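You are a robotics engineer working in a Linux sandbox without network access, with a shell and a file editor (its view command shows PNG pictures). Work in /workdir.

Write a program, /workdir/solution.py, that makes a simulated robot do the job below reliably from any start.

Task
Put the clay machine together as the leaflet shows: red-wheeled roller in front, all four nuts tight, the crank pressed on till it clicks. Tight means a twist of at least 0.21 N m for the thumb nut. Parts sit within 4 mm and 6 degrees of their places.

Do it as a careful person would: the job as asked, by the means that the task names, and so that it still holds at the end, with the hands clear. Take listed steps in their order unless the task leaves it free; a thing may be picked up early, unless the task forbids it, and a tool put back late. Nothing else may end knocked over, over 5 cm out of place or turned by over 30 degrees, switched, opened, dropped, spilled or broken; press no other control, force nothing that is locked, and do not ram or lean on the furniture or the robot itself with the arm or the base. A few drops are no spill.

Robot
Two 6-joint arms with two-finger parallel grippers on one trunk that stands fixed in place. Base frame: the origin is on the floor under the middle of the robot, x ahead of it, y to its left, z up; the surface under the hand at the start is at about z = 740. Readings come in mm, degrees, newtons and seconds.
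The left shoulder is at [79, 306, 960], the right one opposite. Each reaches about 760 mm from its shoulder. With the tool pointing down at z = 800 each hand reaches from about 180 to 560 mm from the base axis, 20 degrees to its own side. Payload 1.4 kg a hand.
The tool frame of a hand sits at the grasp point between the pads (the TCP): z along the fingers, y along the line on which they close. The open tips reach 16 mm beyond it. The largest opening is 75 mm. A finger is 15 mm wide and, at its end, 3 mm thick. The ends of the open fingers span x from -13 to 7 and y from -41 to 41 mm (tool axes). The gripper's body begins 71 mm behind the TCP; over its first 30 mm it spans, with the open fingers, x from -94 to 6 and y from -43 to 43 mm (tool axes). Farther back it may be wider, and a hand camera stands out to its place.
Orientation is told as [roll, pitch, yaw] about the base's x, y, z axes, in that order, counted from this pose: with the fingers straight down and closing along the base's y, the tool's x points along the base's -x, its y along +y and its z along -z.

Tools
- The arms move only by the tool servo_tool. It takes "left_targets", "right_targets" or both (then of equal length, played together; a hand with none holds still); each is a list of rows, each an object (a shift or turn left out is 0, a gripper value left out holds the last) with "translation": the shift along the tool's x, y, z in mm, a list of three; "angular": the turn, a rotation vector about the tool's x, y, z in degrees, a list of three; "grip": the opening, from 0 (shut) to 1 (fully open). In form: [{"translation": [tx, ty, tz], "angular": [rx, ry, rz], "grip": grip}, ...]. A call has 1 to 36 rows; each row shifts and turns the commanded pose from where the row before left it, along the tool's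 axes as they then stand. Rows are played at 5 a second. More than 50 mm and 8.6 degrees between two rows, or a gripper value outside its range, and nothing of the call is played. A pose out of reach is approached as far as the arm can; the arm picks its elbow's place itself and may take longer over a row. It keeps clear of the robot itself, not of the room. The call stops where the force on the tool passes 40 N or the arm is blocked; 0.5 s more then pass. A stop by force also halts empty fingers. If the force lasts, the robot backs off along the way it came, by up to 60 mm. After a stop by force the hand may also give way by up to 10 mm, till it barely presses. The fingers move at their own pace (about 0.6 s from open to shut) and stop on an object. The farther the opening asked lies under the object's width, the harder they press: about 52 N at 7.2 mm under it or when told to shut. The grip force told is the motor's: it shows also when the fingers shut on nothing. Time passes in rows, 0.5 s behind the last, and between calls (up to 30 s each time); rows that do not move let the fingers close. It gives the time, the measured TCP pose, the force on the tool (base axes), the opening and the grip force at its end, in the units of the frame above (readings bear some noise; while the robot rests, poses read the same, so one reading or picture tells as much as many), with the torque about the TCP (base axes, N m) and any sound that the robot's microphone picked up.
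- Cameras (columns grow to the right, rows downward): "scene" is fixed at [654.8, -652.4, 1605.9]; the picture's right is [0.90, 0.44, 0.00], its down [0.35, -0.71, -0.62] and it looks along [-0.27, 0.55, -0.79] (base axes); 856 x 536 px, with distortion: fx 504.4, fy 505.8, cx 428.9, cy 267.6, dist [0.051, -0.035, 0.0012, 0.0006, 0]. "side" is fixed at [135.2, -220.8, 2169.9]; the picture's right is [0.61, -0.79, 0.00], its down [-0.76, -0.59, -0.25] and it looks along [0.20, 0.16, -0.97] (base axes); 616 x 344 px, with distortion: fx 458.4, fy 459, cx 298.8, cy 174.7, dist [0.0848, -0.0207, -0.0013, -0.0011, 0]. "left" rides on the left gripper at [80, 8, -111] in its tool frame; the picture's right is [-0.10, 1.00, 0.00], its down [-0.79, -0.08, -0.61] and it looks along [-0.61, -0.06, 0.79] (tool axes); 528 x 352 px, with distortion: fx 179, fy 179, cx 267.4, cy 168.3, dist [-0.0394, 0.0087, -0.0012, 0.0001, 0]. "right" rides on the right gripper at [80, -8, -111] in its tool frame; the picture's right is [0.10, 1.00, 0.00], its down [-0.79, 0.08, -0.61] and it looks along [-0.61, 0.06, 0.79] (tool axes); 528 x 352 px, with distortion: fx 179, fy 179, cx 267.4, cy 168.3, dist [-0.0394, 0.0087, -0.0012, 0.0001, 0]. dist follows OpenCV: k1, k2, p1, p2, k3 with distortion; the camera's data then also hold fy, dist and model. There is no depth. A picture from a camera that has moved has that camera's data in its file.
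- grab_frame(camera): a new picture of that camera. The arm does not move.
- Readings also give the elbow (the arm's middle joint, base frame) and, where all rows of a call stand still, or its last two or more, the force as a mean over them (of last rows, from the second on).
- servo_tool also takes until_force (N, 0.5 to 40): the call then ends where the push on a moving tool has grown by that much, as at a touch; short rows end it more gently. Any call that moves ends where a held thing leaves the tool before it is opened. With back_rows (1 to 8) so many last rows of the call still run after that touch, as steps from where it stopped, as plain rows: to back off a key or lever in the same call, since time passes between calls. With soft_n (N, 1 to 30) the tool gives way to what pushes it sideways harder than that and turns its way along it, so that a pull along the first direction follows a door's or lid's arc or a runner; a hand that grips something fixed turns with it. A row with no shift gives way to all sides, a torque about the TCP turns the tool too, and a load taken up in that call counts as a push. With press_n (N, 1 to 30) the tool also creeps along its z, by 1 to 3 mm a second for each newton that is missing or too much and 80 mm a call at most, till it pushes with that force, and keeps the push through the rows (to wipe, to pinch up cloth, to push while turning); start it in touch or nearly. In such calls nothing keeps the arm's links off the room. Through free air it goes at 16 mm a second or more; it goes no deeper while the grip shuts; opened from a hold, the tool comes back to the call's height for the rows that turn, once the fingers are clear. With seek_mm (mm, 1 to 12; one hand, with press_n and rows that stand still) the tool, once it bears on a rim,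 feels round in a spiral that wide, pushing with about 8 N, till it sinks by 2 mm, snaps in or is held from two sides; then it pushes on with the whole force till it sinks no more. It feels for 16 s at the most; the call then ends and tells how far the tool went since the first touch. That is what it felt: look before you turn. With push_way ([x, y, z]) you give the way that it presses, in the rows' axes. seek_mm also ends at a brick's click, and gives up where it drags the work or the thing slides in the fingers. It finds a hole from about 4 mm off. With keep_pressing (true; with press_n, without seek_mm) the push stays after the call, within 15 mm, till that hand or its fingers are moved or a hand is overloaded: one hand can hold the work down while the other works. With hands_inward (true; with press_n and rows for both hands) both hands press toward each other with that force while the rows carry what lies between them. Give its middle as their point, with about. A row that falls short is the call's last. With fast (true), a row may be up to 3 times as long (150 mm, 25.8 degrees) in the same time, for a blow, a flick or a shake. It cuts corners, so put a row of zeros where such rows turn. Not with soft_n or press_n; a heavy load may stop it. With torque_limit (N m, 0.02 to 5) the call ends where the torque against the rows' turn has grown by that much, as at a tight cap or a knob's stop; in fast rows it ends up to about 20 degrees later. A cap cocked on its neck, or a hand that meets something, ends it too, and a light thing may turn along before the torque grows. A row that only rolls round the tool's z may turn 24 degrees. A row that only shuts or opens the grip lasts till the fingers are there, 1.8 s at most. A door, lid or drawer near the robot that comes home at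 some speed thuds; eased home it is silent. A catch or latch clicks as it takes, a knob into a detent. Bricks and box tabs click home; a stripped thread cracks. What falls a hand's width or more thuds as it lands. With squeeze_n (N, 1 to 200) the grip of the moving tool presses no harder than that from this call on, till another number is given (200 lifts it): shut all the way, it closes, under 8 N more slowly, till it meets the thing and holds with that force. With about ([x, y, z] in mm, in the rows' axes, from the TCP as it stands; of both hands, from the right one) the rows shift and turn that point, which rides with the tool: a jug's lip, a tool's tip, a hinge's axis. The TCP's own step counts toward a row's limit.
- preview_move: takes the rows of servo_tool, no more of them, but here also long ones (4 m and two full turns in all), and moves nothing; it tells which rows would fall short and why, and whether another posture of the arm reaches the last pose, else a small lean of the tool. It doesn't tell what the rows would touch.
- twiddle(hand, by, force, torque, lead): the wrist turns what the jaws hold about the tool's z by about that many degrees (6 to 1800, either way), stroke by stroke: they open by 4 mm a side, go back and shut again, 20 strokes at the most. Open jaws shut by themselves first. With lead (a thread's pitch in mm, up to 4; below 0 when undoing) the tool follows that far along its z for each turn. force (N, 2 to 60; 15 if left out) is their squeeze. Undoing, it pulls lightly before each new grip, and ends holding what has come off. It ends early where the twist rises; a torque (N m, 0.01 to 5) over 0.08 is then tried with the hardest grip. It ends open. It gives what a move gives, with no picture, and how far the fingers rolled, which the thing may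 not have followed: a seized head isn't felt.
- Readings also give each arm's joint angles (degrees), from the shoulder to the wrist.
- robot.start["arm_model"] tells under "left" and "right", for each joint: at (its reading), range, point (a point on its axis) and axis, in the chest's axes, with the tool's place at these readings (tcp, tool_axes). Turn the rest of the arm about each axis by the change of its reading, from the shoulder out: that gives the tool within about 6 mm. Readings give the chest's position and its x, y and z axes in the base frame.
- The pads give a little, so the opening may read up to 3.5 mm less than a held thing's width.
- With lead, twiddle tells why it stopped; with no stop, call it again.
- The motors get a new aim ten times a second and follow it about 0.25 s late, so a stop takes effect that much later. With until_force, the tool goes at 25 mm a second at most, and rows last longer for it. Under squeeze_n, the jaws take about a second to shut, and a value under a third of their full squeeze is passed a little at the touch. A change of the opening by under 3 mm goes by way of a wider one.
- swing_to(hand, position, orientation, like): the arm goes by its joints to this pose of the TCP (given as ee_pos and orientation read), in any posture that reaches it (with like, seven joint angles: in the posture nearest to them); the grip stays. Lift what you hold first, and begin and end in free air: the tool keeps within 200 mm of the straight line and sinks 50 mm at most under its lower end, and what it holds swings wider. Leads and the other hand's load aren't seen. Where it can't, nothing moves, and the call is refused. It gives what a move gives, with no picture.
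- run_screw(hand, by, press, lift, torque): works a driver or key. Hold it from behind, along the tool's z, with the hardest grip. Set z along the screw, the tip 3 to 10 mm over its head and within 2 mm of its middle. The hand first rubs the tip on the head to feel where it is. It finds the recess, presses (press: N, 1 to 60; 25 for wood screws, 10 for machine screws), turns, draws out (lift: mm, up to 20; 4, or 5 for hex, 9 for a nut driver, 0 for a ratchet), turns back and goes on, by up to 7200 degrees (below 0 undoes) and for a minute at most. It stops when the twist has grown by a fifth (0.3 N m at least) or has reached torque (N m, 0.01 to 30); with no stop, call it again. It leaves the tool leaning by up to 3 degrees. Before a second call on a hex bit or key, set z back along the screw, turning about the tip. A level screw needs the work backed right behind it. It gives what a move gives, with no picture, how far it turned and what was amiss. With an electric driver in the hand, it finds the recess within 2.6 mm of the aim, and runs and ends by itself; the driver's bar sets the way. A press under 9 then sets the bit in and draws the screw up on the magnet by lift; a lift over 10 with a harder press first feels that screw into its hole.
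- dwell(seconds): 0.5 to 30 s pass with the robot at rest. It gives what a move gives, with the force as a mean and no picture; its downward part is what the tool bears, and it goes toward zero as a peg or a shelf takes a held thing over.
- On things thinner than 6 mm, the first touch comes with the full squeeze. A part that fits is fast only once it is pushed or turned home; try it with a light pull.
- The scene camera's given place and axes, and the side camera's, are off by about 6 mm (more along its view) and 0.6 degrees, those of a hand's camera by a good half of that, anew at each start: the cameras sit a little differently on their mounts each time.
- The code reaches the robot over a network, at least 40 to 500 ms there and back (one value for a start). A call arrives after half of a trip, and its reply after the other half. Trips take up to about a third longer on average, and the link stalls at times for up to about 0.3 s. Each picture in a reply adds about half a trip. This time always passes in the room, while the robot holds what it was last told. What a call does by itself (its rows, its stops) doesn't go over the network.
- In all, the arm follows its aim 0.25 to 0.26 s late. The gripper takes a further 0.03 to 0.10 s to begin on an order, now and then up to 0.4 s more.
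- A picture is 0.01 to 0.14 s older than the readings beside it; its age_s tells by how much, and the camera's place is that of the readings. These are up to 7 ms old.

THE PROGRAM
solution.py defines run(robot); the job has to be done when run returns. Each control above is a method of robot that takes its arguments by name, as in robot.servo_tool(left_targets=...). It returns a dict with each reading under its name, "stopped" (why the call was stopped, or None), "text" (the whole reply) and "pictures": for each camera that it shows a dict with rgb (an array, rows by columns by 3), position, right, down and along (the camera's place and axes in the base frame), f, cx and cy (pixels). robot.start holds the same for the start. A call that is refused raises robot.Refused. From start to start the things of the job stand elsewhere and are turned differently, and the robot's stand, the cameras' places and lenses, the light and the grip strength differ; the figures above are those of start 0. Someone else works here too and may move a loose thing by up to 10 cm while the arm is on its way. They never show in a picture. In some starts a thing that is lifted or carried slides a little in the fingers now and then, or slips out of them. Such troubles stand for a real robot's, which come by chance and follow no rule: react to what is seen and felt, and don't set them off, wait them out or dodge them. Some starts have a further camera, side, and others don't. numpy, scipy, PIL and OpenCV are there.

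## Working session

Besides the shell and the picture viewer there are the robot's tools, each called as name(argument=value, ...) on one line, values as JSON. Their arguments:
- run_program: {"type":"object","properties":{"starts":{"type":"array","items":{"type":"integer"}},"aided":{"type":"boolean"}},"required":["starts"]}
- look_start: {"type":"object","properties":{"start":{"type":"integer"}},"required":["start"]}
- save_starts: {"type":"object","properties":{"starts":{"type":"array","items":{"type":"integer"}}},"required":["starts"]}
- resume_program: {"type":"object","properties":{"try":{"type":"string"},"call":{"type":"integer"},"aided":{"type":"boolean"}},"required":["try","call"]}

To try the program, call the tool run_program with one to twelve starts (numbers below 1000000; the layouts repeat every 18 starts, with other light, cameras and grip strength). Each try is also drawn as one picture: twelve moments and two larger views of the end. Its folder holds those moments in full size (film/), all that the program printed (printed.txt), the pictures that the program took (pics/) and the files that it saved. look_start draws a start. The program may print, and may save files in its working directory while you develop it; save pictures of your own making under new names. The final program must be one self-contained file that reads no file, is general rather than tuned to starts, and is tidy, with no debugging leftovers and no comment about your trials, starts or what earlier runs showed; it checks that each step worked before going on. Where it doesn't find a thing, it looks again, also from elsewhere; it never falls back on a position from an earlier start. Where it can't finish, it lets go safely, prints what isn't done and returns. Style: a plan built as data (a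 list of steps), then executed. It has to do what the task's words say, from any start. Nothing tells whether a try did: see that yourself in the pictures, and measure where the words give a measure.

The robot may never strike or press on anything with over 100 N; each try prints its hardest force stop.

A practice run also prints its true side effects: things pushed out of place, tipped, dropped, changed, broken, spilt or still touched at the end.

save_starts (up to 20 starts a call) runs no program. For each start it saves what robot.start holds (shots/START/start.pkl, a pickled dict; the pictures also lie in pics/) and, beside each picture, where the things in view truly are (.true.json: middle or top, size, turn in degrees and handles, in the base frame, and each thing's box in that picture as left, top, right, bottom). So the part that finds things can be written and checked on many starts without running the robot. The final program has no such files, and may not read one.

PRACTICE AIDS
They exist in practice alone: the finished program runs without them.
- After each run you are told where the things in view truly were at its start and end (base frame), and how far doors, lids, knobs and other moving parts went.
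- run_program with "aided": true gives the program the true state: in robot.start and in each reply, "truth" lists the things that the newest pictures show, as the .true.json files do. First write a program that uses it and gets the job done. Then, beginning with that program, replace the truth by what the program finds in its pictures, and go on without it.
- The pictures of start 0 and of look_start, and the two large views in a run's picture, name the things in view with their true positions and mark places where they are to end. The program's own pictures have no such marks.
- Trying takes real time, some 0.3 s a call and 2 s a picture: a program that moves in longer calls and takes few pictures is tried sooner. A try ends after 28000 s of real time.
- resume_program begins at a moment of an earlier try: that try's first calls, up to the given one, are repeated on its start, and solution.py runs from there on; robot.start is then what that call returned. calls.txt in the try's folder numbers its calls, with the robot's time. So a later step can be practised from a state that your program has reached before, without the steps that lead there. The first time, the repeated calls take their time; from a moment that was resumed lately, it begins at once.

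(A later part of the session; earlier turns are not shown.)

run_program(starts=[726,727,730,731,733,737,720,722,723,724,725,729], aided=false)

```text
start 726: the program ran to its end; ended at 2300 s after 767 calls; force stops 0; side effects: none; picture: runs/039_start726/film.png
truly, at the start (base frame, mm): crumb pan middle [335.0, -418.0, 750.0], turned -78.0 degrees; bearing block middle [599.0, 87.0, 754.0], turned -82.0 degrees; roller keeper middle [614.0, -8.0, 752.0], turned 7.0 degrees; tie bar middle [421.0, -308.0, 746.0], turned 99.0 degrees; bearing block middle [436.0, 272.0, 754.0], turned 6.0 degrees; roller keeper middle [656.0, -215.0, 752.0], turned -171.0 degrees; tie bar middle [510.0, -372.0, 746.0], turned -88.0 degrees; drive roller middle [289.0, -128.0, 760.0], turned -5.0 degrees; idle roller middle [349.0, -122.0, 760.0], turned -5.0 degrees; drive cover middle [499.0, 89.0, 791.0], turned -114.0 degrees; crank middle [673.0, -354.0, 750.0], turned -13.0 degrees; thumb nut middle [321.0, 129.0, 748.0], turned -111.0 degrees; thumb nut middle [270.0, 42.0, 748.0], turned -95.0 degrees; thumb nut middle [491.0, 214.0, 748.0], turned -110.0 degrees; thumb nut middle [535.0, 155.0, 748.0], turned -62.0 degrees; roller rest middle [320.0, -126.0, 747.0], turned -95.0 degrees
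truly, at the end (base frame, mm): crumb pan middle [511.0, -111.0, 758.0], turned 90.0 degrees; bearing block middle [510.0, -186.0, 814.0], turned 90.0 degrees; roller keeper middle [510.0, -35.0, 828.0], turned 90.0 degrees; tie bar middle [546.0, -111.0, 846.0], turned -90.0 degrees; bearing block middle [510.0, -35.0, 814.0], turned 90.0 degrees; roller keeper middle [511.0, -185.0, 828.0], turned 90.0 degrees; tie bar middle [474.0, -111.0, 846.0], turned 90.0 degrees; drive roller middle [497.0, -113.0, 812.0], turned 180.0 degrees; idle roller middle [524.0, -104.0, 812.0], turned 0.0 degrees; drive cover middle [510.0, -9.0, 799.0], turned -90.0 degrees; crank middle [497.0, -231.0, 787.0], turned 0.0 degrees; thumb nut middle [547.0, -185.0, 860.0], turned 76.0 degrees; thumb nut middle [547.0, -35.0, 860.0], turned 116.0 degrees; thumb nut middle [473.0, -185.0, 860.0], turned 172.0 degrees; thumb nut middle [473.0, -35.0, 860.0], turned -134.0 degrees; roller rest middle [320.0, -126.0, 747.0], turned -95.0 degrees
The clay machine is put together.

start 727: the program ran to its end; ended at 2440 s after 858 calls; force stops 0; side effects: none; picture: runs/039_start727/film.png
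truly, at the start (base frame, mm): crumb pan middle [332.0, -360.0, 750.0], turned 84.0 degrees; bearing block middle [301.0, 276.0, 754.0], turned -160.0 degrees; roller keeper middle [430.0, 202.0, 752.0], turned -139.0 degrees; tie bar middle [597.0, -170.0, 746.0], turned -143.0 degrees; bearing block middle [495.0, 395.0, 754.0], turned 71.0 degrees; roller keeper middle [635.0, 53.0, 752.0], turned 176.0 degrees; tie bar middle [397.0, -240.0, 746.0], turned -93.0 degrees; drive roller middle [317.0, -8.0, 760.0], turned -4.0 degrees; idle roller middle [377.0, -1.0, 760.0], turned -4.0 degrees; drive cover middle [640.0, 306.0, 791.0], turned 24.0 degrees; crank middle [531.0, -299.0, 750.0], turned -23.0 degrees; thumb nut middle [430.0, 280.0, 748.0], turned -97.0 degrees; thumb nut middle [296.0, 155.0, 748.0], turned -9.0 degrees; thumb nut middle [480.0, 320.0, 748.0], turned -68.0 degrees; thumb nut middle [546.0, 270.0, 748.0], turned -67.0 degrees; roller rest middle [348.0, -6.0, 747.0], turned -94.0 degrees
truly, at the end (base frame, mm): crumb pan middle [511.0, -11.0, 758.0], turned -90.0 degrees; bearing block middle [510.0, -85.0, 814.0], turned 90.0 degrees; roller keeper middle [509.0, 64.0, 828.0], turned -90.0 degrees; tie bar middle [547.0, -9.0, 846.0], turned -90.0 degrees; bearing block middle [509.0, 65.0, 814.0], turned 90.0 degrees; roller keeper middle [511.0, -85.0, 828.0], turned 90.0 degrees; tie bar middle [473.0, -10.0, 846.0], turned -90.0 degrees; drive roller middle [496.0, -14.0, 812.0], turned -180.0 degrees; idle roller middle [523.0, -4.0, 812.0], turned 0.0 degrees; drive cover middle [510.0, 93.0, 799.0], turned -90.0 degrees; crank middle [496.0, -132.0, 787.0], turned 177.0 degrees; thumb nut middle [547.0, -85.0, 860.0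], turned 162.0 degrees; thumb nut middle [473.0, 65.0, 860.0], turned -97.0 degrees; thumb nut middle [473.0, -85.0, 860.0], turned -149.0 degrees; thumb nut middle [547.0, 65.0, 860.0], turned -122.0 degrees; stepping stone middle [550.0, -585.0, 747.0], turned -90.0 degrees
set the drive cover on: the drive cover has slipped out of the fingers
set the rear tie bar on: the tie bar is not where it was
The clay machine is put together.

start 730: the program ran to its end; ended at 2187 s after 785 calls; force stops 0; side effects: none; picture: runs/039_start730/film.png
truly, at the start (base frame, mm): crumb pan middle [321.0, -152.0, 750.0], turned 173.0 degrees; bearing block middle [639.0, 338.0, 754.0], turned -20.0 degrees; roller keeper middle [624.0, 135.0, 752.0], turned 133.0 degrees; tie bar middle [476.0, -197.0, 746.0], turned -115.0 degrees; bearing block middle [368.0, 263.0, 754.0], turned -179.0 degrees; roller keeper middle [518.0, 349.0, 752.0], turned 112.0 degrees; tie bar middle [659.0, -51.0, 746.0], turned 88.0 degrees; drive roller middle [306.0, 22.0, 760.0], turned 8.0 degrees; idle roller middle [364.0, 41.0, 760.0], turned 8.0 degrees; drive cover middle [525.0, 279.0, 791.0], turned -96.0 degrees; crank middle [633.0, -195.0, 750.0], turned -11.0 degrees; thumb nut middle [308.0, 432.0, 748.0], turned -15.0 degrees; thumb nut middle [294.0, 207.0, 748.0], turned 31.0 degrees; thumb nut middle [557.0, 421.0, 748.0], turned -167.0 degrees; thumb nut middle [563.0, 206.0, 748.0], turned -103.0 degrees; roller rest middle [336.0, 31.0, 747.0], turned -82.0 degrees
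truly, at the end (base frame, mm): crumb pan middle [511.0, 41.0, 758.0], turned 90.0 degrees; bearing block middle [510.0, -35.0, 814.0], turned -90.0 degrees; roller keeper middle [510.0, -36.0, 828.0], turned 90.0 degrees; tie bar middle [546.0, 39.0, 846.0], turned -90.0 degrees; bearing block middle [510.0, 115.0, 814.0], turned 89.0 degrees; roller keeper middle [510.0, 115.0, 828.0], turned 89.0 degrees; tie bar middle [473.0, 40.0, 846.0], turned 90.0 degrees; drive roller middle [496.0, 37.0, 812.0], turned 180.0 degrees; idle roller middle [523.0, 47.0, 812.0], turned 0.0 degrees; drive cover middle [510.0, 141.0, 799.0], turned -91.0 degrees; crank middle [495.0, -81.0, 787.0], turned 180.0 degrees; thumb nut middle [473.0, -35.0, 860.0], turned 161.0 degrees; thumb nut middle [547.0, -35.0, 860.0], turned -94.0 degrees; thumb nut middle [473.0, 115.0, 860.0], turned 171.0 degrees; thumb nut middle [547.0, 115.0, 860.0], turned -47.0 degrees; stepping stone middle [550.0, -535.0, 747.0], turned -90.0 degrees
set the front tie bar on: the tie bar is not in the machine
The clay machine is put together.

start 731: the program ran to its end; ended at 2451 s after 793 calls; force stops 0; side effects: none; picture: runs/039_start731/film.png
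truly, at the start (base frame, mm): crumb pan middle [315.0, -83.0, 750.0], turned -116.0 degrees; bearing block middle [433.0, 353.0, 754.0], turned -95.0 degrees; roller keeper middle [622.0, 226.0, 752.0], turned -20.0 degrees; tie bar middle [483.0, -284.0, 746.0], turned -61.0 degrees; bearing block middle [550.0, 437.0, 754.0], turned 73.0 degrees; roller keeper middle [312.0, 495.0, 752.0], turned 168.0 degrees; tie bar middle [585.0, 9.0, 746.0], turned 84.0 degrees; drive roller middle [306.0, 117.0, 760.0], turned 9.0 degrees; idle roller middle [363.0, 137.0, 760.0], turned 9.0 degrees; drive cover middle [417.0, 492.0, 791.0], turned 13.0 degrees; crank middle [464.0, -20.0, 750.0], turned -6.0 degrees; thumb nut middle [318.0, 391.0, 748.0], turned 38.0 degrees; thumb nut middle [322.0, 307.0, 748.0], turned -77.0 degrees; thumb nut middle [638.0, 415.0, 748.0], turned -110.0 degrees; thumb nut middle [526.0, 373.0, 748.0], turned -76.0 degrees; stepping stone middle [550.0, -435.0, 747.0], turned -90.0 degrees
truly, at the end (base frame, mm): crumb pan middle [510.0, 140.0, 758.0], turned -90.0 degrees; bearing block middle [510.0, 215.0, 814.0], turned -90.0 degrees; roller keeper middle [510.0, 65.0, 828.0], turned -90.0 degrees; tie bar middle [473.0, 140.0, 846.0], turned 90.0 degrees; bearing block middle [510.0, 65.0, 814.0], turned 90.0 degrees; roller keeper middle [510.0, 215.0, 828.0], turned 90.0 degrees; tie bar middle [547.0, 140.0, 846.0], turned 90.0 degrees; drive roller middle [496.0, 137.0, 812.0], turned 180.0 degrees; idle roller middle [523.0, 147.0, 812.0], turned 0.0 degrees; drive cover middle [509.0, 241.0, 799.0], turned -90.0 degrees; crank middle [496.0, 19.0, 787.0], turned 178.0 degrees; thumb nut middle [473.0, 215.0, 860.0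], turned 83.0 degrees; thumb nut middle [473.0, 65.0, 860.0], turned -10.0 degrees; thumb nut middle [547.0, 65.0, 860.0], turned -134.0 degrees; thumb nut middle [547.0, 215.0, 860.0], turned -99.0 degrees; stepping stone middle [550.0, -435.0, 747.0], turned -90.0 degrees
set the right bearing block on: the bearing block is not where it was
set the front tie bar on: the tie bar is not where it was
The clay machine is put together.

start 733: the program ran to its end; ended at 2089 s after 765 calls; force stops 0; side effects: none; picture: runs/039_start733/film.png
truly, at the start (base frame, mm): crumb pan middle [362.0, -458.0, 750.0], turned -33.0 degrees; bearing block middle [646.0, 185.0, 754.0], turned -28.0 degrees; roller keeper middle [616.0, -45.0, 752.0], turned 4.0 degrees; tie bar middle [540.0, -405.0, 746.0], turned 176.0 degrees; bearing block middle [388.0, 208.0, 754.0], turned -13.0 degrees; roller keeper middle [546.0, 143.0, 752.0], turned -58.0 degrees; tie bar middle [457.0, -213.0, 746.0], turned -19.0 degrees; drive roller middle [310.0, -69.0, 760.0], turned 13.0 degrees; idle roller middle [366.0, -45.0, 760.0], turned 13.0 degrees; drive cover middle [638.0, 290.0, 791.0], turned 22.0 degrees; crank middle [557.0, -328.0, 750.0], turned -33.0 degrees; thumb nut middle [288.0, 229.0, 748.0], turned 100.0 degrees; thumb nut middle [389.0, 92.0, 748.0], turned -89.0 degrees; thumb nut middle [492.0, 320.0, 748.0], turned -121.0 degrees; thumb nut middle [638.0, 102.0, 748.0], turned -70.0 degrees; roller rest middle [339.0, -58.0, 747.0], turned -77.0 degrees
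truly, at the end (base frame, mm): crumb pan middle [511.0, -58.0, 758.0], turned 90.0 degrees; bearing block middle [510.0, -136.0, 814.0], turned -90.0 degrees; roller keeper middle [511.0, -135.0, 828.0], turned -89.0 degrees; tie bar middle [473.0, -60.0, 846.0], turned -90.0 degrees; bearing block middle [510.0, 15.0, 814.0], turned -90.0 degrees; roller keeper middle [510.0, 15.0, 828.0], turned -91.0 degrees; tie bar middle [547.0, -61.0, 846.0], turned 90.0 degrees; drive roller middle [496.0, -63.0, 812.0], turned -180.0 degrees; idle roller middle [524.0, -53.0, 812.0], turned 0.0 degrees; drive cover middle [511.0, 44.0, 799.0], turned -90.0 degrees; crank middle [497.0, -181.0, 787.0], turned 178.0 degrees; thumb nut middle [547.0, -135.0, 860.0], turned -33.0 degrees; thumb nut middle [547.0, 15.0, 860.0], turned -130.0 degrees; thumb nut middle [473.0, 15.0, 860.0], turned -137.0 degrees; thumb nut middle [473.0, -135.0, 860.0], turned -157.0 degrees
The clay machine is put together.

start 737: the program ran to its end; ended at 2656 s after 874 calls; force stops 0; side effects: none; picture: runs/039_start737/film.png
truly, at the start (base frame, mm): crumb pan middle [372.0, -422.0, 750.0], turned 63.0 degrees; bearing block middle [442.0, 149.0, 754.0], turned -88.0 degrees; roller keeper middle [415.0, 231.0, 752.0], turned -51.0 degrees; tie bar middle [490.0, -276.0, 746.0], turned -89.0 degrees; bearing block middle [544.0, 158.0, 754.0], turned -155.0 degrees; roller keeper middle [659.0, 342.0, 752.0], turned -103.0 degrees; tie bar middle [532.0, -241.0, 746.0], turned -94.0 degrees; drive roller middle [344.0, -85.0, 760.0], turned -9.0 degrees; idle roller middle [405.0, -84.0, 760.0], turned -9.0 degrees; drive cover middle [387.0, 342.0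, 791.0], turned -136.0 degrees; crank middle [642.0, -275.0, 750.0], turned 13.0 degrees; thumb nut middle [328.0, 260.0, 748.0], turned -103.0 degrees; thumb nut middle [332.0, 83.0, 748.0], turned -102.0 degrees; thumb nut middle [684.0, 274.0, 748.0], turned 9.0 degrees; thumb nut middle [650.0, 143.0, 748.0], turned 61.0 degrees; roller rest middle [375.0, -86.0, 747.0], turned -99.0 degrees
truly, at the end (base frame, mm): crumb pan middle [560.0, -62.0, 758.0], turned 90.0 degrees; bearing block middle [560.0, -136.0, 814.0], turned -90.0 degrees; roller keeper middle [560.0, 15.0, 828.0], turned -90.0 degrees; tie bar middle [523.0, -59.0, 846.0], turned -90.0 degrees; bearing block middle [559.0, 15.0, 814.0], turned -90.0 degrees; roller keeper middle [560.0, -135.0, 828.0], turned -90.0 degrees; tie bar middle [597.0, -60.0, 846.0], turned -89.0 degrees; drive roller middle [546.0, -63.0, 812.0], turned -180.0 degrees; idle roller middle [573.0, -54.0, 812.0], turned 0.0 degrees; drive cover middle [561.0, 44.0, 799.0], turned -90.0 degrees; crank middle [545.0, -181.0, 787.0], turned -180.0 degrees; thumb nut middle [597.0, -135.0, 860.0], turned 145.0 degrees; thumb nut middle [523.0, 15.0, 860.0], turned 2.0 degrees; thumb nut middle [523.0, -135.0, 860.0], turned -64.0 degrees; thumb nut middle [597.0, 15.0, 860.0], turned 9.0 degrees
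The clay machine is put together.

start 720: the program ran to its end; ended at 2359 s after 893 calls; force stops 0; side effects: none; picture: runs/039_start720/film.png
truly, at the start (base frame, mm): crumb pan middle [394.0, -412.0, 750.0], turned -83.0 degrees; bearing block middle [362.0, 270.0, 754.0], turned -31.0 degrees; roller keeper middle [683.0, -199.0, 752.0], turned 172.0 degrees; tie bar middle [470.0, -375.0, 746.0], turned -92.0 degrees; bearing block middle [504.0, 146.0, 754.0], turned 70.0 degrees; roller keeper middle [670.0, 91.0, 752.0], turned 176.0 degrees; tie bar middle [513.0, -297.0, 746.0], turned 94.0 degrees; drive roller middle [380.0, -182.0, 760.0], turned 4.0 degrees; idle roller middle [440.0, -168.0, 760.0], turned 4.0 degrees; drive cover middle [555.0, 279.0, 791.0], turned 79.0 degrees; crank middle [609.0, -342.0, 750.0], turned -29.0 degrees; thumb nut middle [461.0, 215.0, 748.0], turned -126.0 degrees; thumb nut middle [330.0, 3.0, 748.0], turned -159.0 degrees; thumb nut middle [465.0, 85.0, 748.0], turned -23.0 degrees; thumb nut middle [610.0, 55.0, 748.0], turned -77.0 degrees; roller rest middle [411.0, -176.0, 747.0], turned -86.0 degrees
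truly, at the end (base frame, mm): crumb pan middle [561.0, -110.0, 758.0], turned 90.0 degrees; bearing block middle [559.0, -186.0, 814.0], turned -90.0 degrees; roller keeper middle [559.0, -35.0, 828.0], turned 90.0 degrees; tie bar middle [597.0, -110.0, 846.0], turned 90.0 degrees; bearing block middle [559.0, -35.0, 814.0], turned 90.0 degrees; roller keeper middle [560.0, -186.0, 828.0], turned 90.0 degrees; tie bar middle [523.0, -111.0, 846.0], turned 90.0 degrees; drive roller middle [546.0, -113.0, 812.0], turned -180.0 degrees; idle roller middle [572.0, -105.0, 812.0], turned 0.0 degrees; drive cover middle [560.0, -7.0, 799.0], turned -91.0 degrees; crank middle [546.0, -232.0, 787.0], turned 178.0 degrees; thumb nut middle [597.0, -185.0, 860.0], turned 157.0 degrees; thumb nut middle [523.0, -35.0, 860.0], turned 70.0 degrees; thumb nut middle [597.0, -35.0, 860.0], turned -92.0 degrees; thumb nut middle [523.0, -185.0, 860.0], turned -69.0 degrees; roller rest middle [410.0, -176.0, 747.0], turned -86.0 degrees
start the front right nut: the left arm was stopped (stopped in row 3 (left hand): the held thing left the tool; the commanded 
The clay machine is put together.

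start 722: the program ran to its end; ended at 2895 s after 1061 calls; force stops 0; side effects: none; picture: runs/039_start722/film.png
truly, at the start (base frame, mm): crumb pan middle [314.0, -283.0, 750.0], turned -91.0 degrees; bearing block middle [420.0, -80.0, 754.0], turned 170.0 degrees; roller keeper middle [591.0, -89.0, 752.0], turned -13.0 degrees; tie bar middle [394.0, -287.0, 746.0], turned -96.0 degrees; bearing block middle [544.0, 344.0, 754.0], turned -76.0 degrees; roller keeper middle [421.0, 280.0, 752.0], turned -4.0 degrees; tie bar middle [499.0, -405.0, 746.0], turned -4.0 degrees; drive roller middle [300.0, 1.0, 760.0], turned -2.0 degrees; idle roller middle [360.0, 9.0, 760.0], turned -2.0 degrees; drive cover middle [495.0, 167.0, 791.0], turned -91.0 degrees; crank middle [522.0, -209.0, 750.0], turned -35.0 degrees; thumb nut middle [314.0, 260.0, 748.0], turned -58.0 degrees; thumb nut middle [304.0, 154.0, 748.0], turned 15.0 degrees; thumb nut middle [516.0, 289.0, 748.0], turned -3.0 degrees; thumb nut middle [555.0, 240.0, 748.0], turned -117.0 degrees; roller rest middle [331.0, 4.0, 747.0], turned -92.0 degrees
truly, at the end (base frame, mm): crumb pan middle [509.0, -12.0, 758.0], turned 90.0 degrees; bearing block middle [509.0, -86.0, 814.0], turned 90.0 degrees; roller keeper middle [510.0, -85.0, 828.0], turned -89.0 degrees; tie bar middle [547.0, -10.0, 846.0], turned -90.0 degrees; bearing block middle [510.0, 65.0, 814.0], turned -90.0 degrees; roller keeper middle [511.0, 64.0, 828.0], turned -90.0 degrees; tie bar middle [473.0, -11.0, 846.0], turned 90.0 degrees; drive roller middle [496.0, -15.0, 812.0], turned 0.0 degrees; idle roller middle [523.0, -3.0, 812.0], turned 0.0 degrees; drive cover middle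 [510.0, 92.0, 799.0], turned -90.0 degrees; crank middle [522.0, -209.0, 750.0], turned -35.0 degrees; thumb nut middle [547.0, -85.0, 860.0], turned 177.0 degrees; thumb nut middle [690.0, -59.0, 751.0], turned -94.0 degrees; thumb nut middle [473.0, 65.0, 860.0], turned -27.0 degrees; thumb nut middle [547.0, 65.0, 860.0], turned 168.0 degrees; stepping stone middle [550.0, -585.0, 747.0], turned -90.0 degrees
set the left roller keeper on: the roller keeper is not where it was
start the rear right nut: the thumb nut is not in the machine
start the front right nut: the thumb nut is not where it was
start the front right nut: no thumb nut is to be seen
start the front right nut: no thumb nut is to be seen
start the front right nut: no thumb nut is to be seen
start the front right nut: no thumb nut is to be seen
start the front right nut: no thumb nut is to be seen
start the front right nut: no thumb nut is to be seen
start the front right nut: no thumb nut is to be seen
start the front right nut: no thumb nut is to be seen
start the front right nut: no thumb nut is to be seen
Stopped: too many setbacks. Not done: start the front right nut; tighten the front right nut; press the crank on; let the crank hang straight down; look the machine over

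start 723: the program ran to its end; ended at 1766 s after 630 calls; force stops 0; side effects: none; picture: runs/039_start723/film.png
truly, at the start (base frame, mm): crumb pan middle [441.0, 188.0, 750.0], turned 147.0 degrees; bearing block middle [32.0, 551.0, 754.0], turned 68.0 degrees; roller keeper middle [239.0, 696.0, 752.0], turned -180.0 degrees; tie bar middle [553.0, 406.0, 746.0], turned 94.0 degrees; bearing block middle [378.0, 633.0, 754.0], turned -160.0 degrees; roller keeper middle [169.0, 644.0, 752.0], turned -151.0 degrees; tie bar middle [586.0, 206.0, 746.0], turned 140.0 degrees; drive roller middle [259.0, 313.0, 760.0], turned 47.0 degrees; idle roller middle [293.0, 363.0, 760.0], turned 47.0 degrees; drive cover middle [132.0, 475.0, 791.0], turned -28.0 degrees; crank middle [648.0, 288.0, 750.0], turned 30.0 degrees; thumb nut middle [120.0, 562.0, 748.0], turned -6.0 degrees; thumb nut middle [182.0, 436.0, 748.0], turned -48.0 degrees; thumb nut middle [120.0, 734.0, 748.0], turned 99.0 degrees; thumb nut middle [282.0, 592.0, 748.0], turned -17.0 degrees; roller rest middle [277.0, 338.0, 747.0], turned -43.0 degrees
truly, at the end (base frame, mm): crumb pan middle [403.0, 460.0, 758.0], turned 135.0 degrees; bearing block middle [456.0, 406.0, 814.0], turned -45.0 degrees; roller keeper middle [350.0, 513.0, 828.0], turned 135.0 degrees; tie bar middle [430.0, 485.0, 846.0], turned -45.0 degrees; bearing block middle [349.0, 513.0, 814.0], turned 135.0 degrees; roller keeper middle [456.0, 406.0, 828.0], turned 135.0 degrees; tie bar middle [377.0, 434.0, 846.0], turned 135.0 degrees; drive roller middle [396.0, 446.0, 812.0], turned 45.0 degrees; idle roller middle [406.0, 474.0, 812.0], turned 45.0 degrees; drive cover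 middle [330.0, 533.0, 799.0], turned -45.0 degrees; crank middle [648.0, 288.0, 750.0], turned 30.0 degrees; thumb nut middle [324.0, 486.0, 860.0], turned -173.0 degrees; thumb nut middle [182.0, 436.0, 748.0], turned -48.0 degrees; thumb nut middle [482.0, 433.0, 860.0], turned 74.0 degrees; thumb nut middle [376.0, 539.0, 860.0], turned -50.0 degrees; roller rest middle [276.0, 337.0, 747.0], turned -43.0 degrees
set the left roller keeper on: the roller keeper is not where it was
start the front right nut: the thumb nut is not where it was
start the front right nut: the thumb nut is not where it was
start the front right nut: the left arm was stopped (None)
start the front right nut: the thumb nut is not where it was
start the front right nut: no thumb nut is to be seen
start the front right nut: the left arm was stopped (None)
start the front right nut: the thumb nut is not where it was
start the front right nut: the left arm was stopped (None)
start the front right nut: the thumb nut is not where it was
start the front right nut: the left arm was stopped (None)
Stopped: too many setbacks. Not done: start the front right nut; tighten the front right nut; press the crank on; let the crank hang straight down; look the machine over

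start 724: the program ran to its end; ended at 2178 s after 751 calls; force stops 0; side effects: none; picture: runs/039_start724/film.png
truly, at the start (base frame, mm): crumb pan middle [334.0, -268.0, 750.0], turned -40.0 degrees; bearing block middle [352.0, 204.0, 754.0], turned 80.0 degrees; roller keeper middle [605.0, 150.0, 752.0], turned 13.0 degrees; tie bar middle [476.0, -239.0, 746.0], turned 113.0 degrees; bearing block middle [545.0, 253.0, 754.0], turned -18.0 degrees; roller keeper middle [544.0, 389.0, 752.0], turned 13.0 degrees; tie bar middle [573.0, -89.0, 746.0], turned -177.0 degrees; drive roller middle [294.0, -21.0, 760.0], turned -9.0 degrees; idle roller middle [355.0, -20.0, 760.0], turned -9.0 degrees; drive cover middle [456.0, 388.0, 791.0], turned 101.0 degrees; crank middle [678.0, -199.0, 750.0], turned -15.0 degrees; thumb nut middle [271.0, 268.0, 748.0], turned -89.0 degrees; thumb nut middle [362.0, 266.0, 748.0], turned -95.0 degrees; thumb nut middle [422.0, 278.0, 748.0], turned -53.0 degrees; thumb nut middle [617.0, 274.0, 748.0], turned -86.0 degrees; roller rest middle [325.0, -22.0, 747.0], turned -99.0 degrees
truly, at the end (base frame, mm): crumb pan middle [511.0, 40.0, 758.0], turned -90.0 degrees; bearing block middle [510.0, -35.0, 814.0], turned 90.0 degrees; roller keeper middle [511.0, -36.0, 828.0], turned 90.0 degrees; tie bar middle [546.0, 40.0, 846.0], turned 90.0 degrees; bearing block middle [509.0, 116.0, 814.0], turned 90.0 degrees; roller keeper middle [510.0, 115.0, 828.0], turned -90.0 degrees; tie bar middle [473.0, 39.0, 846.0], turned -90.0 degrees; drive roller middle [496.0, 37.0, 812.0], turned -180.0 degrees; idle roller middle [523.0, 47.0, 812.0], turned 0.0 degrees; drive cover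 middle [511.0, 144.0, 799.0], turned -90.0 degrees; crank middle [498.0, -81.0, 787.0], turned 1.0 degrees; thumb nut middle [473.0, -35.0, 860.0], turned 111.0 degrees; thumb nut middle [547.0, -35.0, 860.0], turned 120.0 degrees; thumb nut middle [473.0, 115.0, 860.0], turned -100.0 degrees; thumb nut middle [547.0, 115.0, 860.0], turned -114.0 degrees; stepping stone middle [550.0, -535.0, 747.0], turned -90.0 degrees
The clay machine is put together.

start 725: the program ran to its end; ended at 2293 s after 872 calls; force stops 0; side effects: none; picture: runs/039_start725/film.png
truly, at the start (base frame, mm): crumb pan middle [386.0, -314.0, 750.0], turned -149.0 degrees; bearing block middle [521.0, 402.0, 754.0], turned 66.0 degrees; roller keeper middle [432.0, 139.0, 752.0], turned 118.0 degrees; tie bar middle [488.0, -282.0, 746.0], turned -87.0 degrees; bearing block middle [454.0, 257.0, 754.0], turned 80.0 degrees; roller keeper middle [494.0, 328.0, 752.0], turned -95.0 degrees; tie bar middle [545.0, -243.0, 746.0], turned 77.0 degrees; drive roller middle [371.0, -39.0, 760.0], turned 13.0 degrees; idle roller middle [427.0, -15.0, 760.0], turned 13.0 degrees; drive cover middle [737.0, 368.0, 791.0], turned 52.0 degrees; crank middle [637.0, -300.0, 750.0], turned 28.0 degrees; thumb nut middle [320.0, 243.0, 748.0], turned -82.0 degrees; thumb nut middle [334.0, 154.0, 748.0], turned 129.0 degrees; thumb nut middle [570.0, 219.0, 748.0], turned 109.0 degrees; thumb nut middle [584.0, 167.0, 748.0], turned -164.0 degrees
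truly, at the end (base frame, mm): crumb pan middle [561.0, -11.0, 758.0], turned -90.0 degrees; bearing block middle [560.0, -85.0, 814.0], turned 90.0 degrees; roller keeper middle [560.0, 65.0, 828.0], turned 90.0 degrees; tie bar middle [523.0, -10.0, 846.0], turned 90.0 degrees; bearing block middle [559.0, 65.0, 814.0], turned 90.0 degrees; roller keeper middle [560.0, -85.0, 828.0], turned -90.0 degrees; tie bar middle [597.0, -10.0, 846.0], turned 90.0 degrees; drive roller middle [546.0, -13.0, 812.0], turned -180.0 degrees; idle roller middle [573.0, -3.0, 812.0], turned 0.0 degrees; drive cover middle [559.0, 93.0, 799.0], turned -90.0 degrees; crank middle [544.0, -131.0, 787.0], turned 180.0 degrees; thumb nut middle [523.0, -85.0, 860.0], turned 132.0 degrees; thumb nut middle [597.0, -85.0, 860.0], turned -13.0 degrees; thumb nut middle [523.0, 65.0, 860.0], turned 87.0 degrees; thumb nut middle [597.0, 65.0, 860.0], turned -150.0 degrees
The clay machine is put together.

start 729: the program ran to its end; ended at 2276 s after 849 calls; force stops 0; side effects: none; picture: runs/039_start729/film.png
truly, at the start (base frame, mm): crumb pan middle [364.0, -396.0, 750.0], turned 93.0 degrees; bearing block middle [445.0, 43.0, 754.0], turned -96.0 degrees; roller keeper middle [675.0, -115.0, 752.0], turned 140.0 degrees; tie bar middle [560.0, -300.0, 746.0], turned 176.0 degrees; bearing block middle [539.0, 269.0, 754.0], turned 99.0 degrees; roller keeper middle [610.0, -2.0, 752.0], turned -97.0 degrees; tie bar middle [495.0, -474.0, 746.0], turned 98.0 degrees; drive roller middle [349.0, -174.0, 760.0], turned -10.0 degrees; idle roller middle [410.0, -174.0, 760.0], turned -10.0 degrees; drive cover middle [652.0, 137.0, 791.0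], turned 12.0 degrees; crank middle [634.0, -466.0, 750.0], turned 26.0 degrees; thumb nut middle [402.0, 169.0, 748.0], turned -62.0 degrees; thumb nut middle [476.0, -64.0, 748.0], turned -100.0 degrees; thumb nut middle [474.0, 204.0, 748.0], turned -55.0 degrees; thumb nut middle [590.0, 68.0, 748.0], turned -116.0 degrees; roller rest middle [380.0, -176.0, 747.0], turned -100.0 degrees
truly, at the end (base frame, mm): crumb pan middle [559.0, -160.0, 758.0], turned -90.0 degrees; bearing block middle [560.0, -84.0, 814.0], turned -90.0 degrees; roller keeper middle [561.0, -235.0, 828.0], turned 90.0 degrees; tie bar middle [523.0, -161.0, 846.0], turned -90.0 degrees; bearing block middle [561.0, -236.0, 814.0], turned -90.0 degrees; roller keeper middle [560.0, -85.0, 828.0], turned -91.0 degrees; tie bar middle [597.0, -161.0, 846.0], turned -90.0 degrees; drive roller middle [546.0, -163.0, 812.0], turned -180.0 degrees; idle roller middle [574.0, -154.0, 812.0], turned 0.0 degrees; drive cover middle [560.0, -57.0, 799.0], turned -91.0 degrees; crank middle [545.0, -281.0, 787.0], turned 180.0 degrees; thumb nut middle [523.0, -85.0, 860.0], turned 163.0 degrees; thumb nut middle [597.0, -85.0, 860.0], turned -130.0 degrees; thumb nut middle [523.0, -235.0, 860.0], turned -145.0 degrees; thumb nut middle [597.0, -235.0, 860.0], turned -157.0 degrees; roller rest middle [380.0, -176.0, 747.0], turned -100.0 degrees
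The clay machine is put together.
```

```bash
cd /workdir && cat src/50_bench.py; ls runs/039_start722 runs/039_start723; ls runs/039_start722/pics | wc -l; tail -60 runs/039_start723/calls.txt | cut -c1-200
```

```text
# ---------------------------------------------------------------- keeping track of the table

# Where a hand looks: a point in the machine's axes, then the hand's swing, pitch and distance.
BEARINGS = [((0, 10, 50), 0, 20, 205), ((0, 10, 50), 65, 15, 170), ((0, 10, 50), -60, 20, 170)]
LOOKOUTS = [((x, side * y, 0), 0, pitch, 215) for side in (1, -1) for x, y, pitch in ((0, 260, 0), (-160, 200, -5))]
REACH = 760


class Bench:
    """The two hands, and what they know about the things on the table."""

    def __init__(self, robot):
        self.robot = robot
        self.hands = [Hand(robot, side) for side in ("left", "right")]
        self.fixed, self.things, self.phantoms, self.failed_trips = {}, [], [], []
        self.frame = self.ground = self.trip = None
        self.upset = set()    # the kinds of which a part may have fallen over

    def survey(self):
        """Finds the frame, shows it to the hands from several sides, and finds the loose parts."""
        views = self.find_frame()
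        self.things = [self.frame, Thing(LEAFLET, leaflet_in(views, self.frame.place), True)]
        views = [view.forget() for view in views]
        self.hands = [hand for hand in self.hands if hand.distance(self.frame.place[:3, 3]) < REACH]
        for hand in self.hands:
            spots = BEARINGS + [spot for spot in LOOKOUTS if self.nearest_hand(spot[0]) is hand]
            views += [self.look_at(hand, *spot).forget() for spot in spots]
        shift = sum(hand.calibration.stand()[:3, 3] for hand in self.hands) / (len(self.hands) + 1)
        self.things.append(Thing(SHOULDERS, shifted(self.hands[0].linkage.chest, shift), True))
        self.search(PARTS, views)
        self.ground = ConvexHull(np.vstack([thing.points()[:, :2] for thing in self.things if thing.kind in (FRAME, *PARTS)]))
        rollers = [thing.place for thing in self.things if thing.kind in ROLLERS]
        if rollers:
            self.things.append(Thing(ROLLER_REST, flat_pose(*np.mean(rollers, 0)[:2, 3], TABLE, yaw_of(rollers[0])), True))

    def overview(self):
        """New pictures from the cameras that are fixed in the room."""
        views = {name: View(self.robot.grab_frame(camera=name)["pictures"][name]) for name in self.fixed}
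        for name, view in views.items():
            view.camera = self.fixed[name]
        return views

    def find_frame(self):
        """Places the frame, and lines the fixed cameras up with it; gives their pictures."""
        views = [(name, View(picture)) for name, picture in self.robot.start["pictures"].items() if name not in ("left", "right")]
        self.fixed = {name: view.camera for name, view in views}
        for hand in self.hands:
            hand.park()
        views += self.overview().items()
        found = [(score, name, place) for name, view in views for score, place in frames_in(view)]
        for hand, heading in product(self.hands, (-30, 0, 35)):
            if not found:
                self.make_way(hand)
                hand.travel(hand.calibration.tool(np.r_[-heading * np.sign(hand.linkage.points[0, 1]), hand.parked[1:]]))
                found = [(score, hand.side, place) for score, place in frames_in(hand.look())]
        if not found:
            raise Setback("the machine's frame is nowhere to be seen")
        found.sort(key=lambda sighting: -sighting[0])
        self.robot.note(frames=found)  # dev
        self.frame = Thing(FRAME, found[0][2], True)
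        for name in self.fixed:
            agreeing = [place for _, camera, place in found if camera == name and self.frame.distance(place) < 60]
            if agreeing:
                self.fixed[name] = self.frame.place @ inverse(agreeing[0]) @ self.fixed[name]
        for name, view in views:
            view.camera = self.fixed[name]
        return [view for _, view in views]

    def others(self, *things):
        """All that stands or lies, but for the given things."""
        return [other for other in self.things if other not in things and all(other is not hand.load for hand in self.hands)]

    def nearest_hand(self, point):
        return min(self.hands, key=lambda hand: hand.distance(carry(self.frame.place, point)))

    def make_way(self, hand=None):
        """Takes the other hand out of the way of this one."""
        for other in self.hands:
            if other is not hand and abs(other.drive.angles - other.parked)[0] > 3:
                other.park()

    def screens(self, hand, view, *things):
        """What may hide things from a camera, as shapes with their places in the camera's axes."""
        back = inverse(view.camera)
        near = [(other.kind.shape, back @ other.place) for other in self.others(*things)
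                if other.kind.part in (FRAME, *PARTS) and other.distance(things[0].place) < 200]
        return near + ([] if hand.load in (None, *things) else [(hand.load.kind.shape, hand.mount @ hand.held)])

    def refit(self, hand, view, shape, place, screens, sigma):
        """Fits a shape near the place where it is believed to be; sigma is how far it may have moved."""
        guess = inverse(view.camera) @ place
        doubt = hand.calibration.doubt(hand.drive.angles, hand.drive.slack, inverse(hand.mount) @ guess)
        doubt = 4 * doubt + np.diag(sigma ** 2)
        reach = 1.5 * np.degrees(np.sqrt(np.diag(doubt)[:3].max()) / np.linalg.norm(guess[:3, 3]))
        roll = 1.5 * np.degrees(np.sqrt(doubt[5, 5]))
        starts = [guess, *(sweep(view, shape, guess, min(reach, 12), min(roll, 9), screens) if reach > 1.2 else [])]
        return max((fit_shape(view, shape, guess, doubt, screens, start) for start in starts), key=lambda fit: fit.support)

    def learn(self, hand, view, fit, place, loose=0):
        hand.calibration.learn(hand.drive.angles, hand.drive.slack, inverse(hand.mount) @ fit.place,
                               fit.covariance + loose, place)
        view.camera = hand.tool() @ inverse(hand.mount)

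    def observe(self, hand):
        """Takes a picture; where it shows the machine well, that tells where the hand truly is."""
        view = hand.look()
        snug = [thing for thing in self.others() if thing.fitted and thing.kind in (FRAME, BLOCK, KEEPER, BAR)]
        machine = Assembly((thing.kind.shape, inverse(self.frame.place) @ thing.place) for thing in snug)
        fit = self.refit(hand, view, machine, self.frame.place, self.screens(hand, view, *snug), spread(1, 0.3))
        before = hand.tool()  # dev
        if fit.score > 0.42 and fit.count > 80:
            self.learn(hand, view, fit, self.frame.place)
        view.tints = tints_of(view, self.frame.place)
        self.robot.note(frame=(fit.score, fit.count), camera=view.camera, mount=hand.mount, moved=as_six(inverse(before) @ hand.tool()))  # dev
        return view

    def lookout(self, hand, point, swing, pitch, distance):
        """The pose from which a hand sees a point (machine axes), swung sideways and pitched forward."""
        point = carry(self.frame.place, point)
        toward = point - hand.linkage.points[0]
        heading = np.degrees(np.arctan2(toward[1], toward[0]))
        return hand.within_reach(tool_pose(point, heading + swing, pitch) @ pose((-15, 0, -distance)))

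    def look_at(self, hand, *bearing):
        self.make_way(hand)
        hand.travel(self.lookout(hand, *bearing))
        return self.observe(hand)

    def missing(self):
        """How many parts of each kind are not accounted for."""
        counts = {kind: kind.count - sum(thing.kind.part is kind for thing in self.things) for kind in PARTS}
        return {kind: count for kind, count in counts.items() if count > 0}

    def lying(self, kind, place):
        """The place at which a part lies level there; a roller lies lower when it is off its rest."""
        off_rest = kind in ROLLERS and any(thing.kind is ROLLER_REST and thing.distance(levelled(place, TABLE)) > 40
                                           for thing in self.things)
        return levelled(place, TABLE + (WHEEL_RADIUS if off_rest else kind.rest))

    def sightings(self, view, near=None):
        """What a picture seems to show of the parts that are not accounted for, all over the table or near a place."""
        area, reach = (self.frame.place @ pose((-20, 0, 0)), (290, 540)) if near is None else (levelled(near, TABLE), (130, 130))
        view.tints = tints_of(view, self.frame.place)
        kinds = [kind for part in self.missing() for kind in ways_to_lie(part) if kind is part or part in self.upset]
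        found = [(merit, thing) for merit, thing in parts_in(view, kinds, area, reach, self.others())
                 if any(hand.distance(thing.middle()) < REACH for hand in self.hands)]
        view.forget()
        return [(merit * 0.7 ** sum(alike(thing, phantom) for phantom in self.phantoms), thing) for merit, thing in found]

    def take_stock(self, sightings, least=0.3):
        """Accounts for missing parts by the sightings that are convincing enough."""
        wanted, known = self.missing(), [thing for thing in self.others() if thing.kind.part in PARTS]
        fresh = [(merit, thing) for merit, thing in sightings
                 if thing.kind.part in wanted and not any(thing.overlaps(other, -3) for other in known)]
        for thing in agree_on(fresh, wanted, least):
            thing.place = self.lying(thing.kind, thing.place)
            thing.unsure = thing.kind.part in self.upset and len(ways_to_lie(thing.kind.part)) > 1
            self.things.append(thing)
        self.robot.note(stock=[(t.kind.name, t.place, t.merit) for t in self.things if t.kind.part in wanted and not t.fitted])  # dev

    def lose(self, thing, view, upset=True):
        """Gives up the belief in a thing's place, and looks in a picture whether it lies nearby."""
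        self.upset |= {thing.kind.part} if upset else set()
        self.things.remove(thing)
        self.phantoms.append(thing)
        self.take_stock(self.sightings(view, thing.place))

    def further_views(self):
        """Pictures that are taken as they are needed: of where a part was lost, then of the whole table."""
        self.make_way()
        yield from self.overview().values()
        lost = [(carry(inverse(self.frame.place), thing.place[:3, 3]) * (1, 1, 0), 0, 0, 215) for thing in self.phantoms[-1:]]
        for swing, (point, _, pitch, distance) in product((0, 40), lost + LOOKOUTS):
            yield self.look_at(self.nearest_hand(point), point, swing, pitch, distance)

    def search(self, kinds, views=()):
        """Looks from one place after another until all parts of these kinds are found; faint sightings count last."""
        sightings, further = [found for view in views for found in self.sightings(view)], self.further_views()
        self.take_stock(sightings)
        while any(kind in kinds for kind in self.missing()):
            view = next(further, None)
            if view is None:
                self.take_stock(sightings, 0.13)
                return self.upset.update(self.missing())
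            sightings += self.sightings(view)
            self.take_stock(sightings)

    def look_afresh(self):
        """Forgets where the loose parts were thought to lie, and finds them all anew."""
        self.things = [thing for thing in self.things if thing.fitted]
        self.search(PARTS, list(islice(self.further_views(), len(self.fixed) + len(LOOKOUTS))))

    def look_closely(self, thing, swing):
        """Takes a picture of a loose part from as near as there is room; gives the hand and the picture."""
        point = carry(inverse(self.frame.place), thing.middle()) * (1, 1, 0)
        hand, least = self.nearest_hand(point), thing.kind.part.rest + thing.kind.part.shape.high[2] + 30

        def roomy(distance):
            tool = self.lookout(hand, point, swing, 15, distance)
            return clearance(carry(tool, gripper_points(round(hand.drive.width))), self.others()) > 20

        return hand, self.look_at(hand, point, swing, 15, next(filter(roomy, np.arange(least, 200, 20)), 200))

    def examine(self, thing):
        """Sees from two sides which way up a part lies that may have fallen."""
        part = thing.kind.part
        guesses = [Thing(kind, lying_around(kind, thing.middle(), yaw_of(thing.place) + yaw)) for kind in ways_to_lie(part)
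                   for yaw in np.arange(0, 360 / len(kind.turns), 30 if part is NUT else 90)]
        merits = np.zeros(len(guesses))
        for swing, sigma in ((-35, spread([9, 9, 1], [1, 1, 10])), (35, spread([3, 3, 1], [1, 1, 4]))):
            hand, view = self.look_closely(thing, swing)
            screens = self.screens(hand, view, thing)
            self.robot.note(examine=(thing.kind.name, thing.place))  # dev
            for index, guess in enumerate(guesses):
                fit = self.refit(hand, view, guess.kind.shape, guess.place, screens, sigma)
                guess.place = self.lying(guess.kind, view.camera @ fit.place)
                merits[index] += (fit.score - 0.33) * fit.count * paint_share(view, fit.place, *guess.kind.paint)
        self.robot.say("   examine", *["%s %.1f;" % (guesses[i].kind.name, merits[i]) for i in np.argsort(-merits)[:4]])  # dev
        if merits.max() < 3:
            self.lose(thing, view)
            raise Setback(f"the {part.name} is not where it seemed to be")
        best = guesses[merits.argmax()]
        thing.kind, thing.place, thing.unsure = best.kind, best.place, False

    def locate(self, hand, view, thing, sigma):
        """Finds a lying part again in a picture; tells whether it is there, or None where its place is hidden."""
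        kind, screens = thing.kind, self.screens(hand, view, thing)
        fit = self.refit(hand, view, kind.shape, thing.place, screens, sigma)
        if kind is COVER:
            reverse = self.refit(hand, view, kind.shape, thing.place @ flat_pose(0, 0, 0, 180), screens, sigma)
            self.robot.note(reverse=(fit.support, reverse.support))  # dev
            fit = reverse if reverse.support > 1.1 * fit.support else fit
        size = (kind.shape.high - kind.shape.low)[:2]
        if size.max() > 80 and fit.count:
            steps = np.outer(span(size.max() / 2, 6), np.eye(3)[size.argmax()])
            slid = max((fit_shape(view, kind.shape, fit.place @ pose(step), spread(3, 1), screens) for step in steps),
                       key=lambda fit: fit.support)
            self.robot.note(slid=(fit.support, slid.support, as_six(inverse(fit.place) @ slid.place)))  # dev
            fit = slid if slid.support > 1.08 * fit.support and slid.score > fit.score else fit
        self.robot.note(part=(kind.name, fit.score, fit.count, view.camera @ fit.place), paint=paint_share(view, fit.place, *kind.paint))  # dev
        hidden = hidden_share(view.camera[:3, 3], thing, self.others(thing))
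        self.robot.note(hidden=hidden)  # dev
        if fit.score + 0.15 * paint_share(view, fit.place, *kind.paint) < 0.47 + 0.2 * hidden or fit.count < 25:
            return None if hidden > 0.4 or fit.count < 25 else False
        if kind.gauge is not kind.shape:
            fit = fit_shape(view, kind.gauge, fit.place, spread([3, 3, 3], [2, 2, 2]), screens)
        level = np.diag(spread([99, 99, 0.4], [0.3, 0.3, 60]) ** 2)
        self.learn(hand, view, fit, self.lying(kind, view.camera @ fit.place), level)
        lying = inverse(view.camera) @ self.lying(kind, view.camera @ fit.place)
        fit = fit_shape(view, kind.gauge, lying, spread([4, 4, 0.5], [0.3, 0.3, 2]), screens, fit.place, (1.2, 0.7))
        thing.place = self.lying(kind, view.camera @ fit.place)
        return True

    def check_load(self, hand, view):
        """Sees how the part sits between the pads, where it may have slid or swung."""
        shape, expected = hand.load.kind.gauge, hand.mount @ hand.grasped
        down = unit(-hand.tool()[2, :3] * (1, 0, 1))
        pads = pose(rotation=np.c_[np.cross(EY, down), EY, down])
        within = inverse(hand.grasped) @ pads
        turned = np.kron(np.eye(2), within[:3, :3])
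        turned[:3, 3:] = np.cross(np.eye(3), within[:3, 3]) @ within[:3, :3]
        rock = 2.5 if hand.grip.width > WIDE else 0.6
        firm, loose = (turned @ np.diag(sigma ** 2) @ turned.T
                       for sigma in (spread([0.6, 0.3, 0.6], [rock, 0.5, rock]), spread([3, 0.4, 4], [rock, 7, 2.5])))

        def slide(x, z, swing=0, skew=0):
            return hand.mount @ pads @ pose((x, 0, z), turn(EY, swing) @ turn(EZ, skew)) @ inverse(within)

        def merit(fit):
            drift = as_six(inverse(slide(0, 2)) @ fit.place)
            return fit.support - drift @ np.linalg.solve(loose, drift)

        fit = fit_shape(view, shape, expected, firm, widths=(2, 1.2, 0.7))
        starts = [*lattice([0], (0, 5, 10), (0, -8, 8)), *lattice((-4, 4), (-3, 4)), *lattice([0], (0, 5), [0], (-3, 3))]
        slid = max((fit_shape(view, shape, slide(0, 2), loose, start=slide(*start)) for start in starts), key=merit)
        before = fit  # dev
        if slid.score > 0.35 and merit(slid) > 1.2 * fit.support + 3:
            fit, hand.grasped = slid, inverse(hand.mount) @ slid.place
        hand.held = inverse(hand.mount) @ fit.place
        self.robot.note(load=(hand.load.kind.name, fit.score, fit.count, hand.held, as_six(inverse(expected) @ fit.place), fit is slid, (before.support, slid.support), as_six(inverse(expected) @ slid.place)))  # dev
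        return fit.score > 0.25

    def measure(self, hand, view, thing, perches=()):
        """Fits a part at its seat in the machine, and at the perches (part's axes) where it may have got stuck."""
        guess, screens = inverse(view.camera) @ thing.place, self.screens(hand, view, thing)
        fits = [fit_shape(view, thing.kind.gauge, guess @ perch, spread([1.5, 1.5, 5], [2, 2, 1.5]), screens)
                for perch in (np.eye(4), *perches)]
        return max(fits, key=lambda fit: fit.support * (1.12 if fit is fits[0] else 1))

    def inspect(self, hand, thing, perches):
        """How a part that was let go lies against its seat; looks from other sides unless it is seen there at once."""
        point, offsets = carry(inverse(self.frame.place), thing.place[:3, 3]), []
        for swing in (None, 40, -40):
            view = self.observe(hand) if swing is None else self.look_at(hand, point, swing, 15, 130)
            fit = self.measure(hand, view, thing, perches)
            offset = inverse(thing.place) @ view.camera @ fit.place
            self.robot.note(part=(thing.kind.name, fit.score, fit.count, view.camera @ fit.place), seen=as_six(offset))  # dev
            self.robot.say("   seen", "%.2f" % fit.score, fit.count, six(offset))  # dev
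            offsets += [offset] if fit.score > 0.42 else []
            if offsets and thing.misfit(offsets[0]) < 2.5:
                break
        if not offsets:
            self.lose(thing, view)
            raise Setback(f"the {thing.kind.name} is not in the machine")
        return sorted(offsets, key=thing.misfit)[len(offsets) // 2]
runs/039_start722:
calls.txt
film
film.png
pics
printed.txt
solution.py

runs/039_start723:
calls.txt
film
film.png
pics
printed.txt
solution.py
410
571 1612.0 s grab_frame
572 1613.5 s swing_to
573 1619.3 s servo_tool
574 1619.6 s grab_frame
575 1621.1 s swing_to
576 1624.1 s servo_tool
577 1624.4 s grab_frame
578 1626.0 s swing_to
579 1630.5 s servo_tool
580 1630.9 s grab_frame
581 1631.3 s grab_frame
582 1634.0 s swing_to
583 1638.9 s servo_tool
584 1639.2 s grab_frame
585 1641.9 s swing_to
586 1649.3 s servo_tool
587 1650.7 s servo_tool
588 1651.0 s grab_frame
589 1654.4 s swing_to
590 1660.0 s servo_tool
591 1660.3 s grab_frame
592 1662.2 s servo_tool
593 1665.5 s swing_to
594 1672.3 s servo_tool
595 1672.7 s grab_frame
596 1674.4 s swing_to
597 1678.8 s servo_tool
598 1679.1 s grab_frame
599 1679.6 s grab_frame
600 1682.3 s swing_to
601 1687.1 s servo_tool
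602 1687.5 s grab_frame
603 1690.3 s swing_to
604 1697.7 s servo_tool
605 1699.1 s servo_tool
606 1699.4 s grab_frame
607 1703.0 s swing_to
608 1708.4 s servo_tool
609 1708.6 s grab_frame
610 1710.6 s servo_tool
611 1713.3 s swing_to
612 1720.1 s servo_tool
613 1720.4 s grab_frame
614 1722.0 s swing_to
615 1726.4 s servo_tool
616 1726.7 s grab_frame
617 1727.1 s grab_frame
618 1729.7 s swing_to
619 1734.6 s servo_tool
620 1734.9 s grab_frame
621 1738.9 s swing_to
622 1746.4 s servo_tool
623 1747.8 s servo_tool
624 1748.1 s grab_frame
625 1752.6 s swing_to
626 1758.1 s servo_tool
627 1758.3 s grab_frame
628 1760.5 s servo_tool
629 1761.5 s swing_to
630 1765.7 s servo_tool
```

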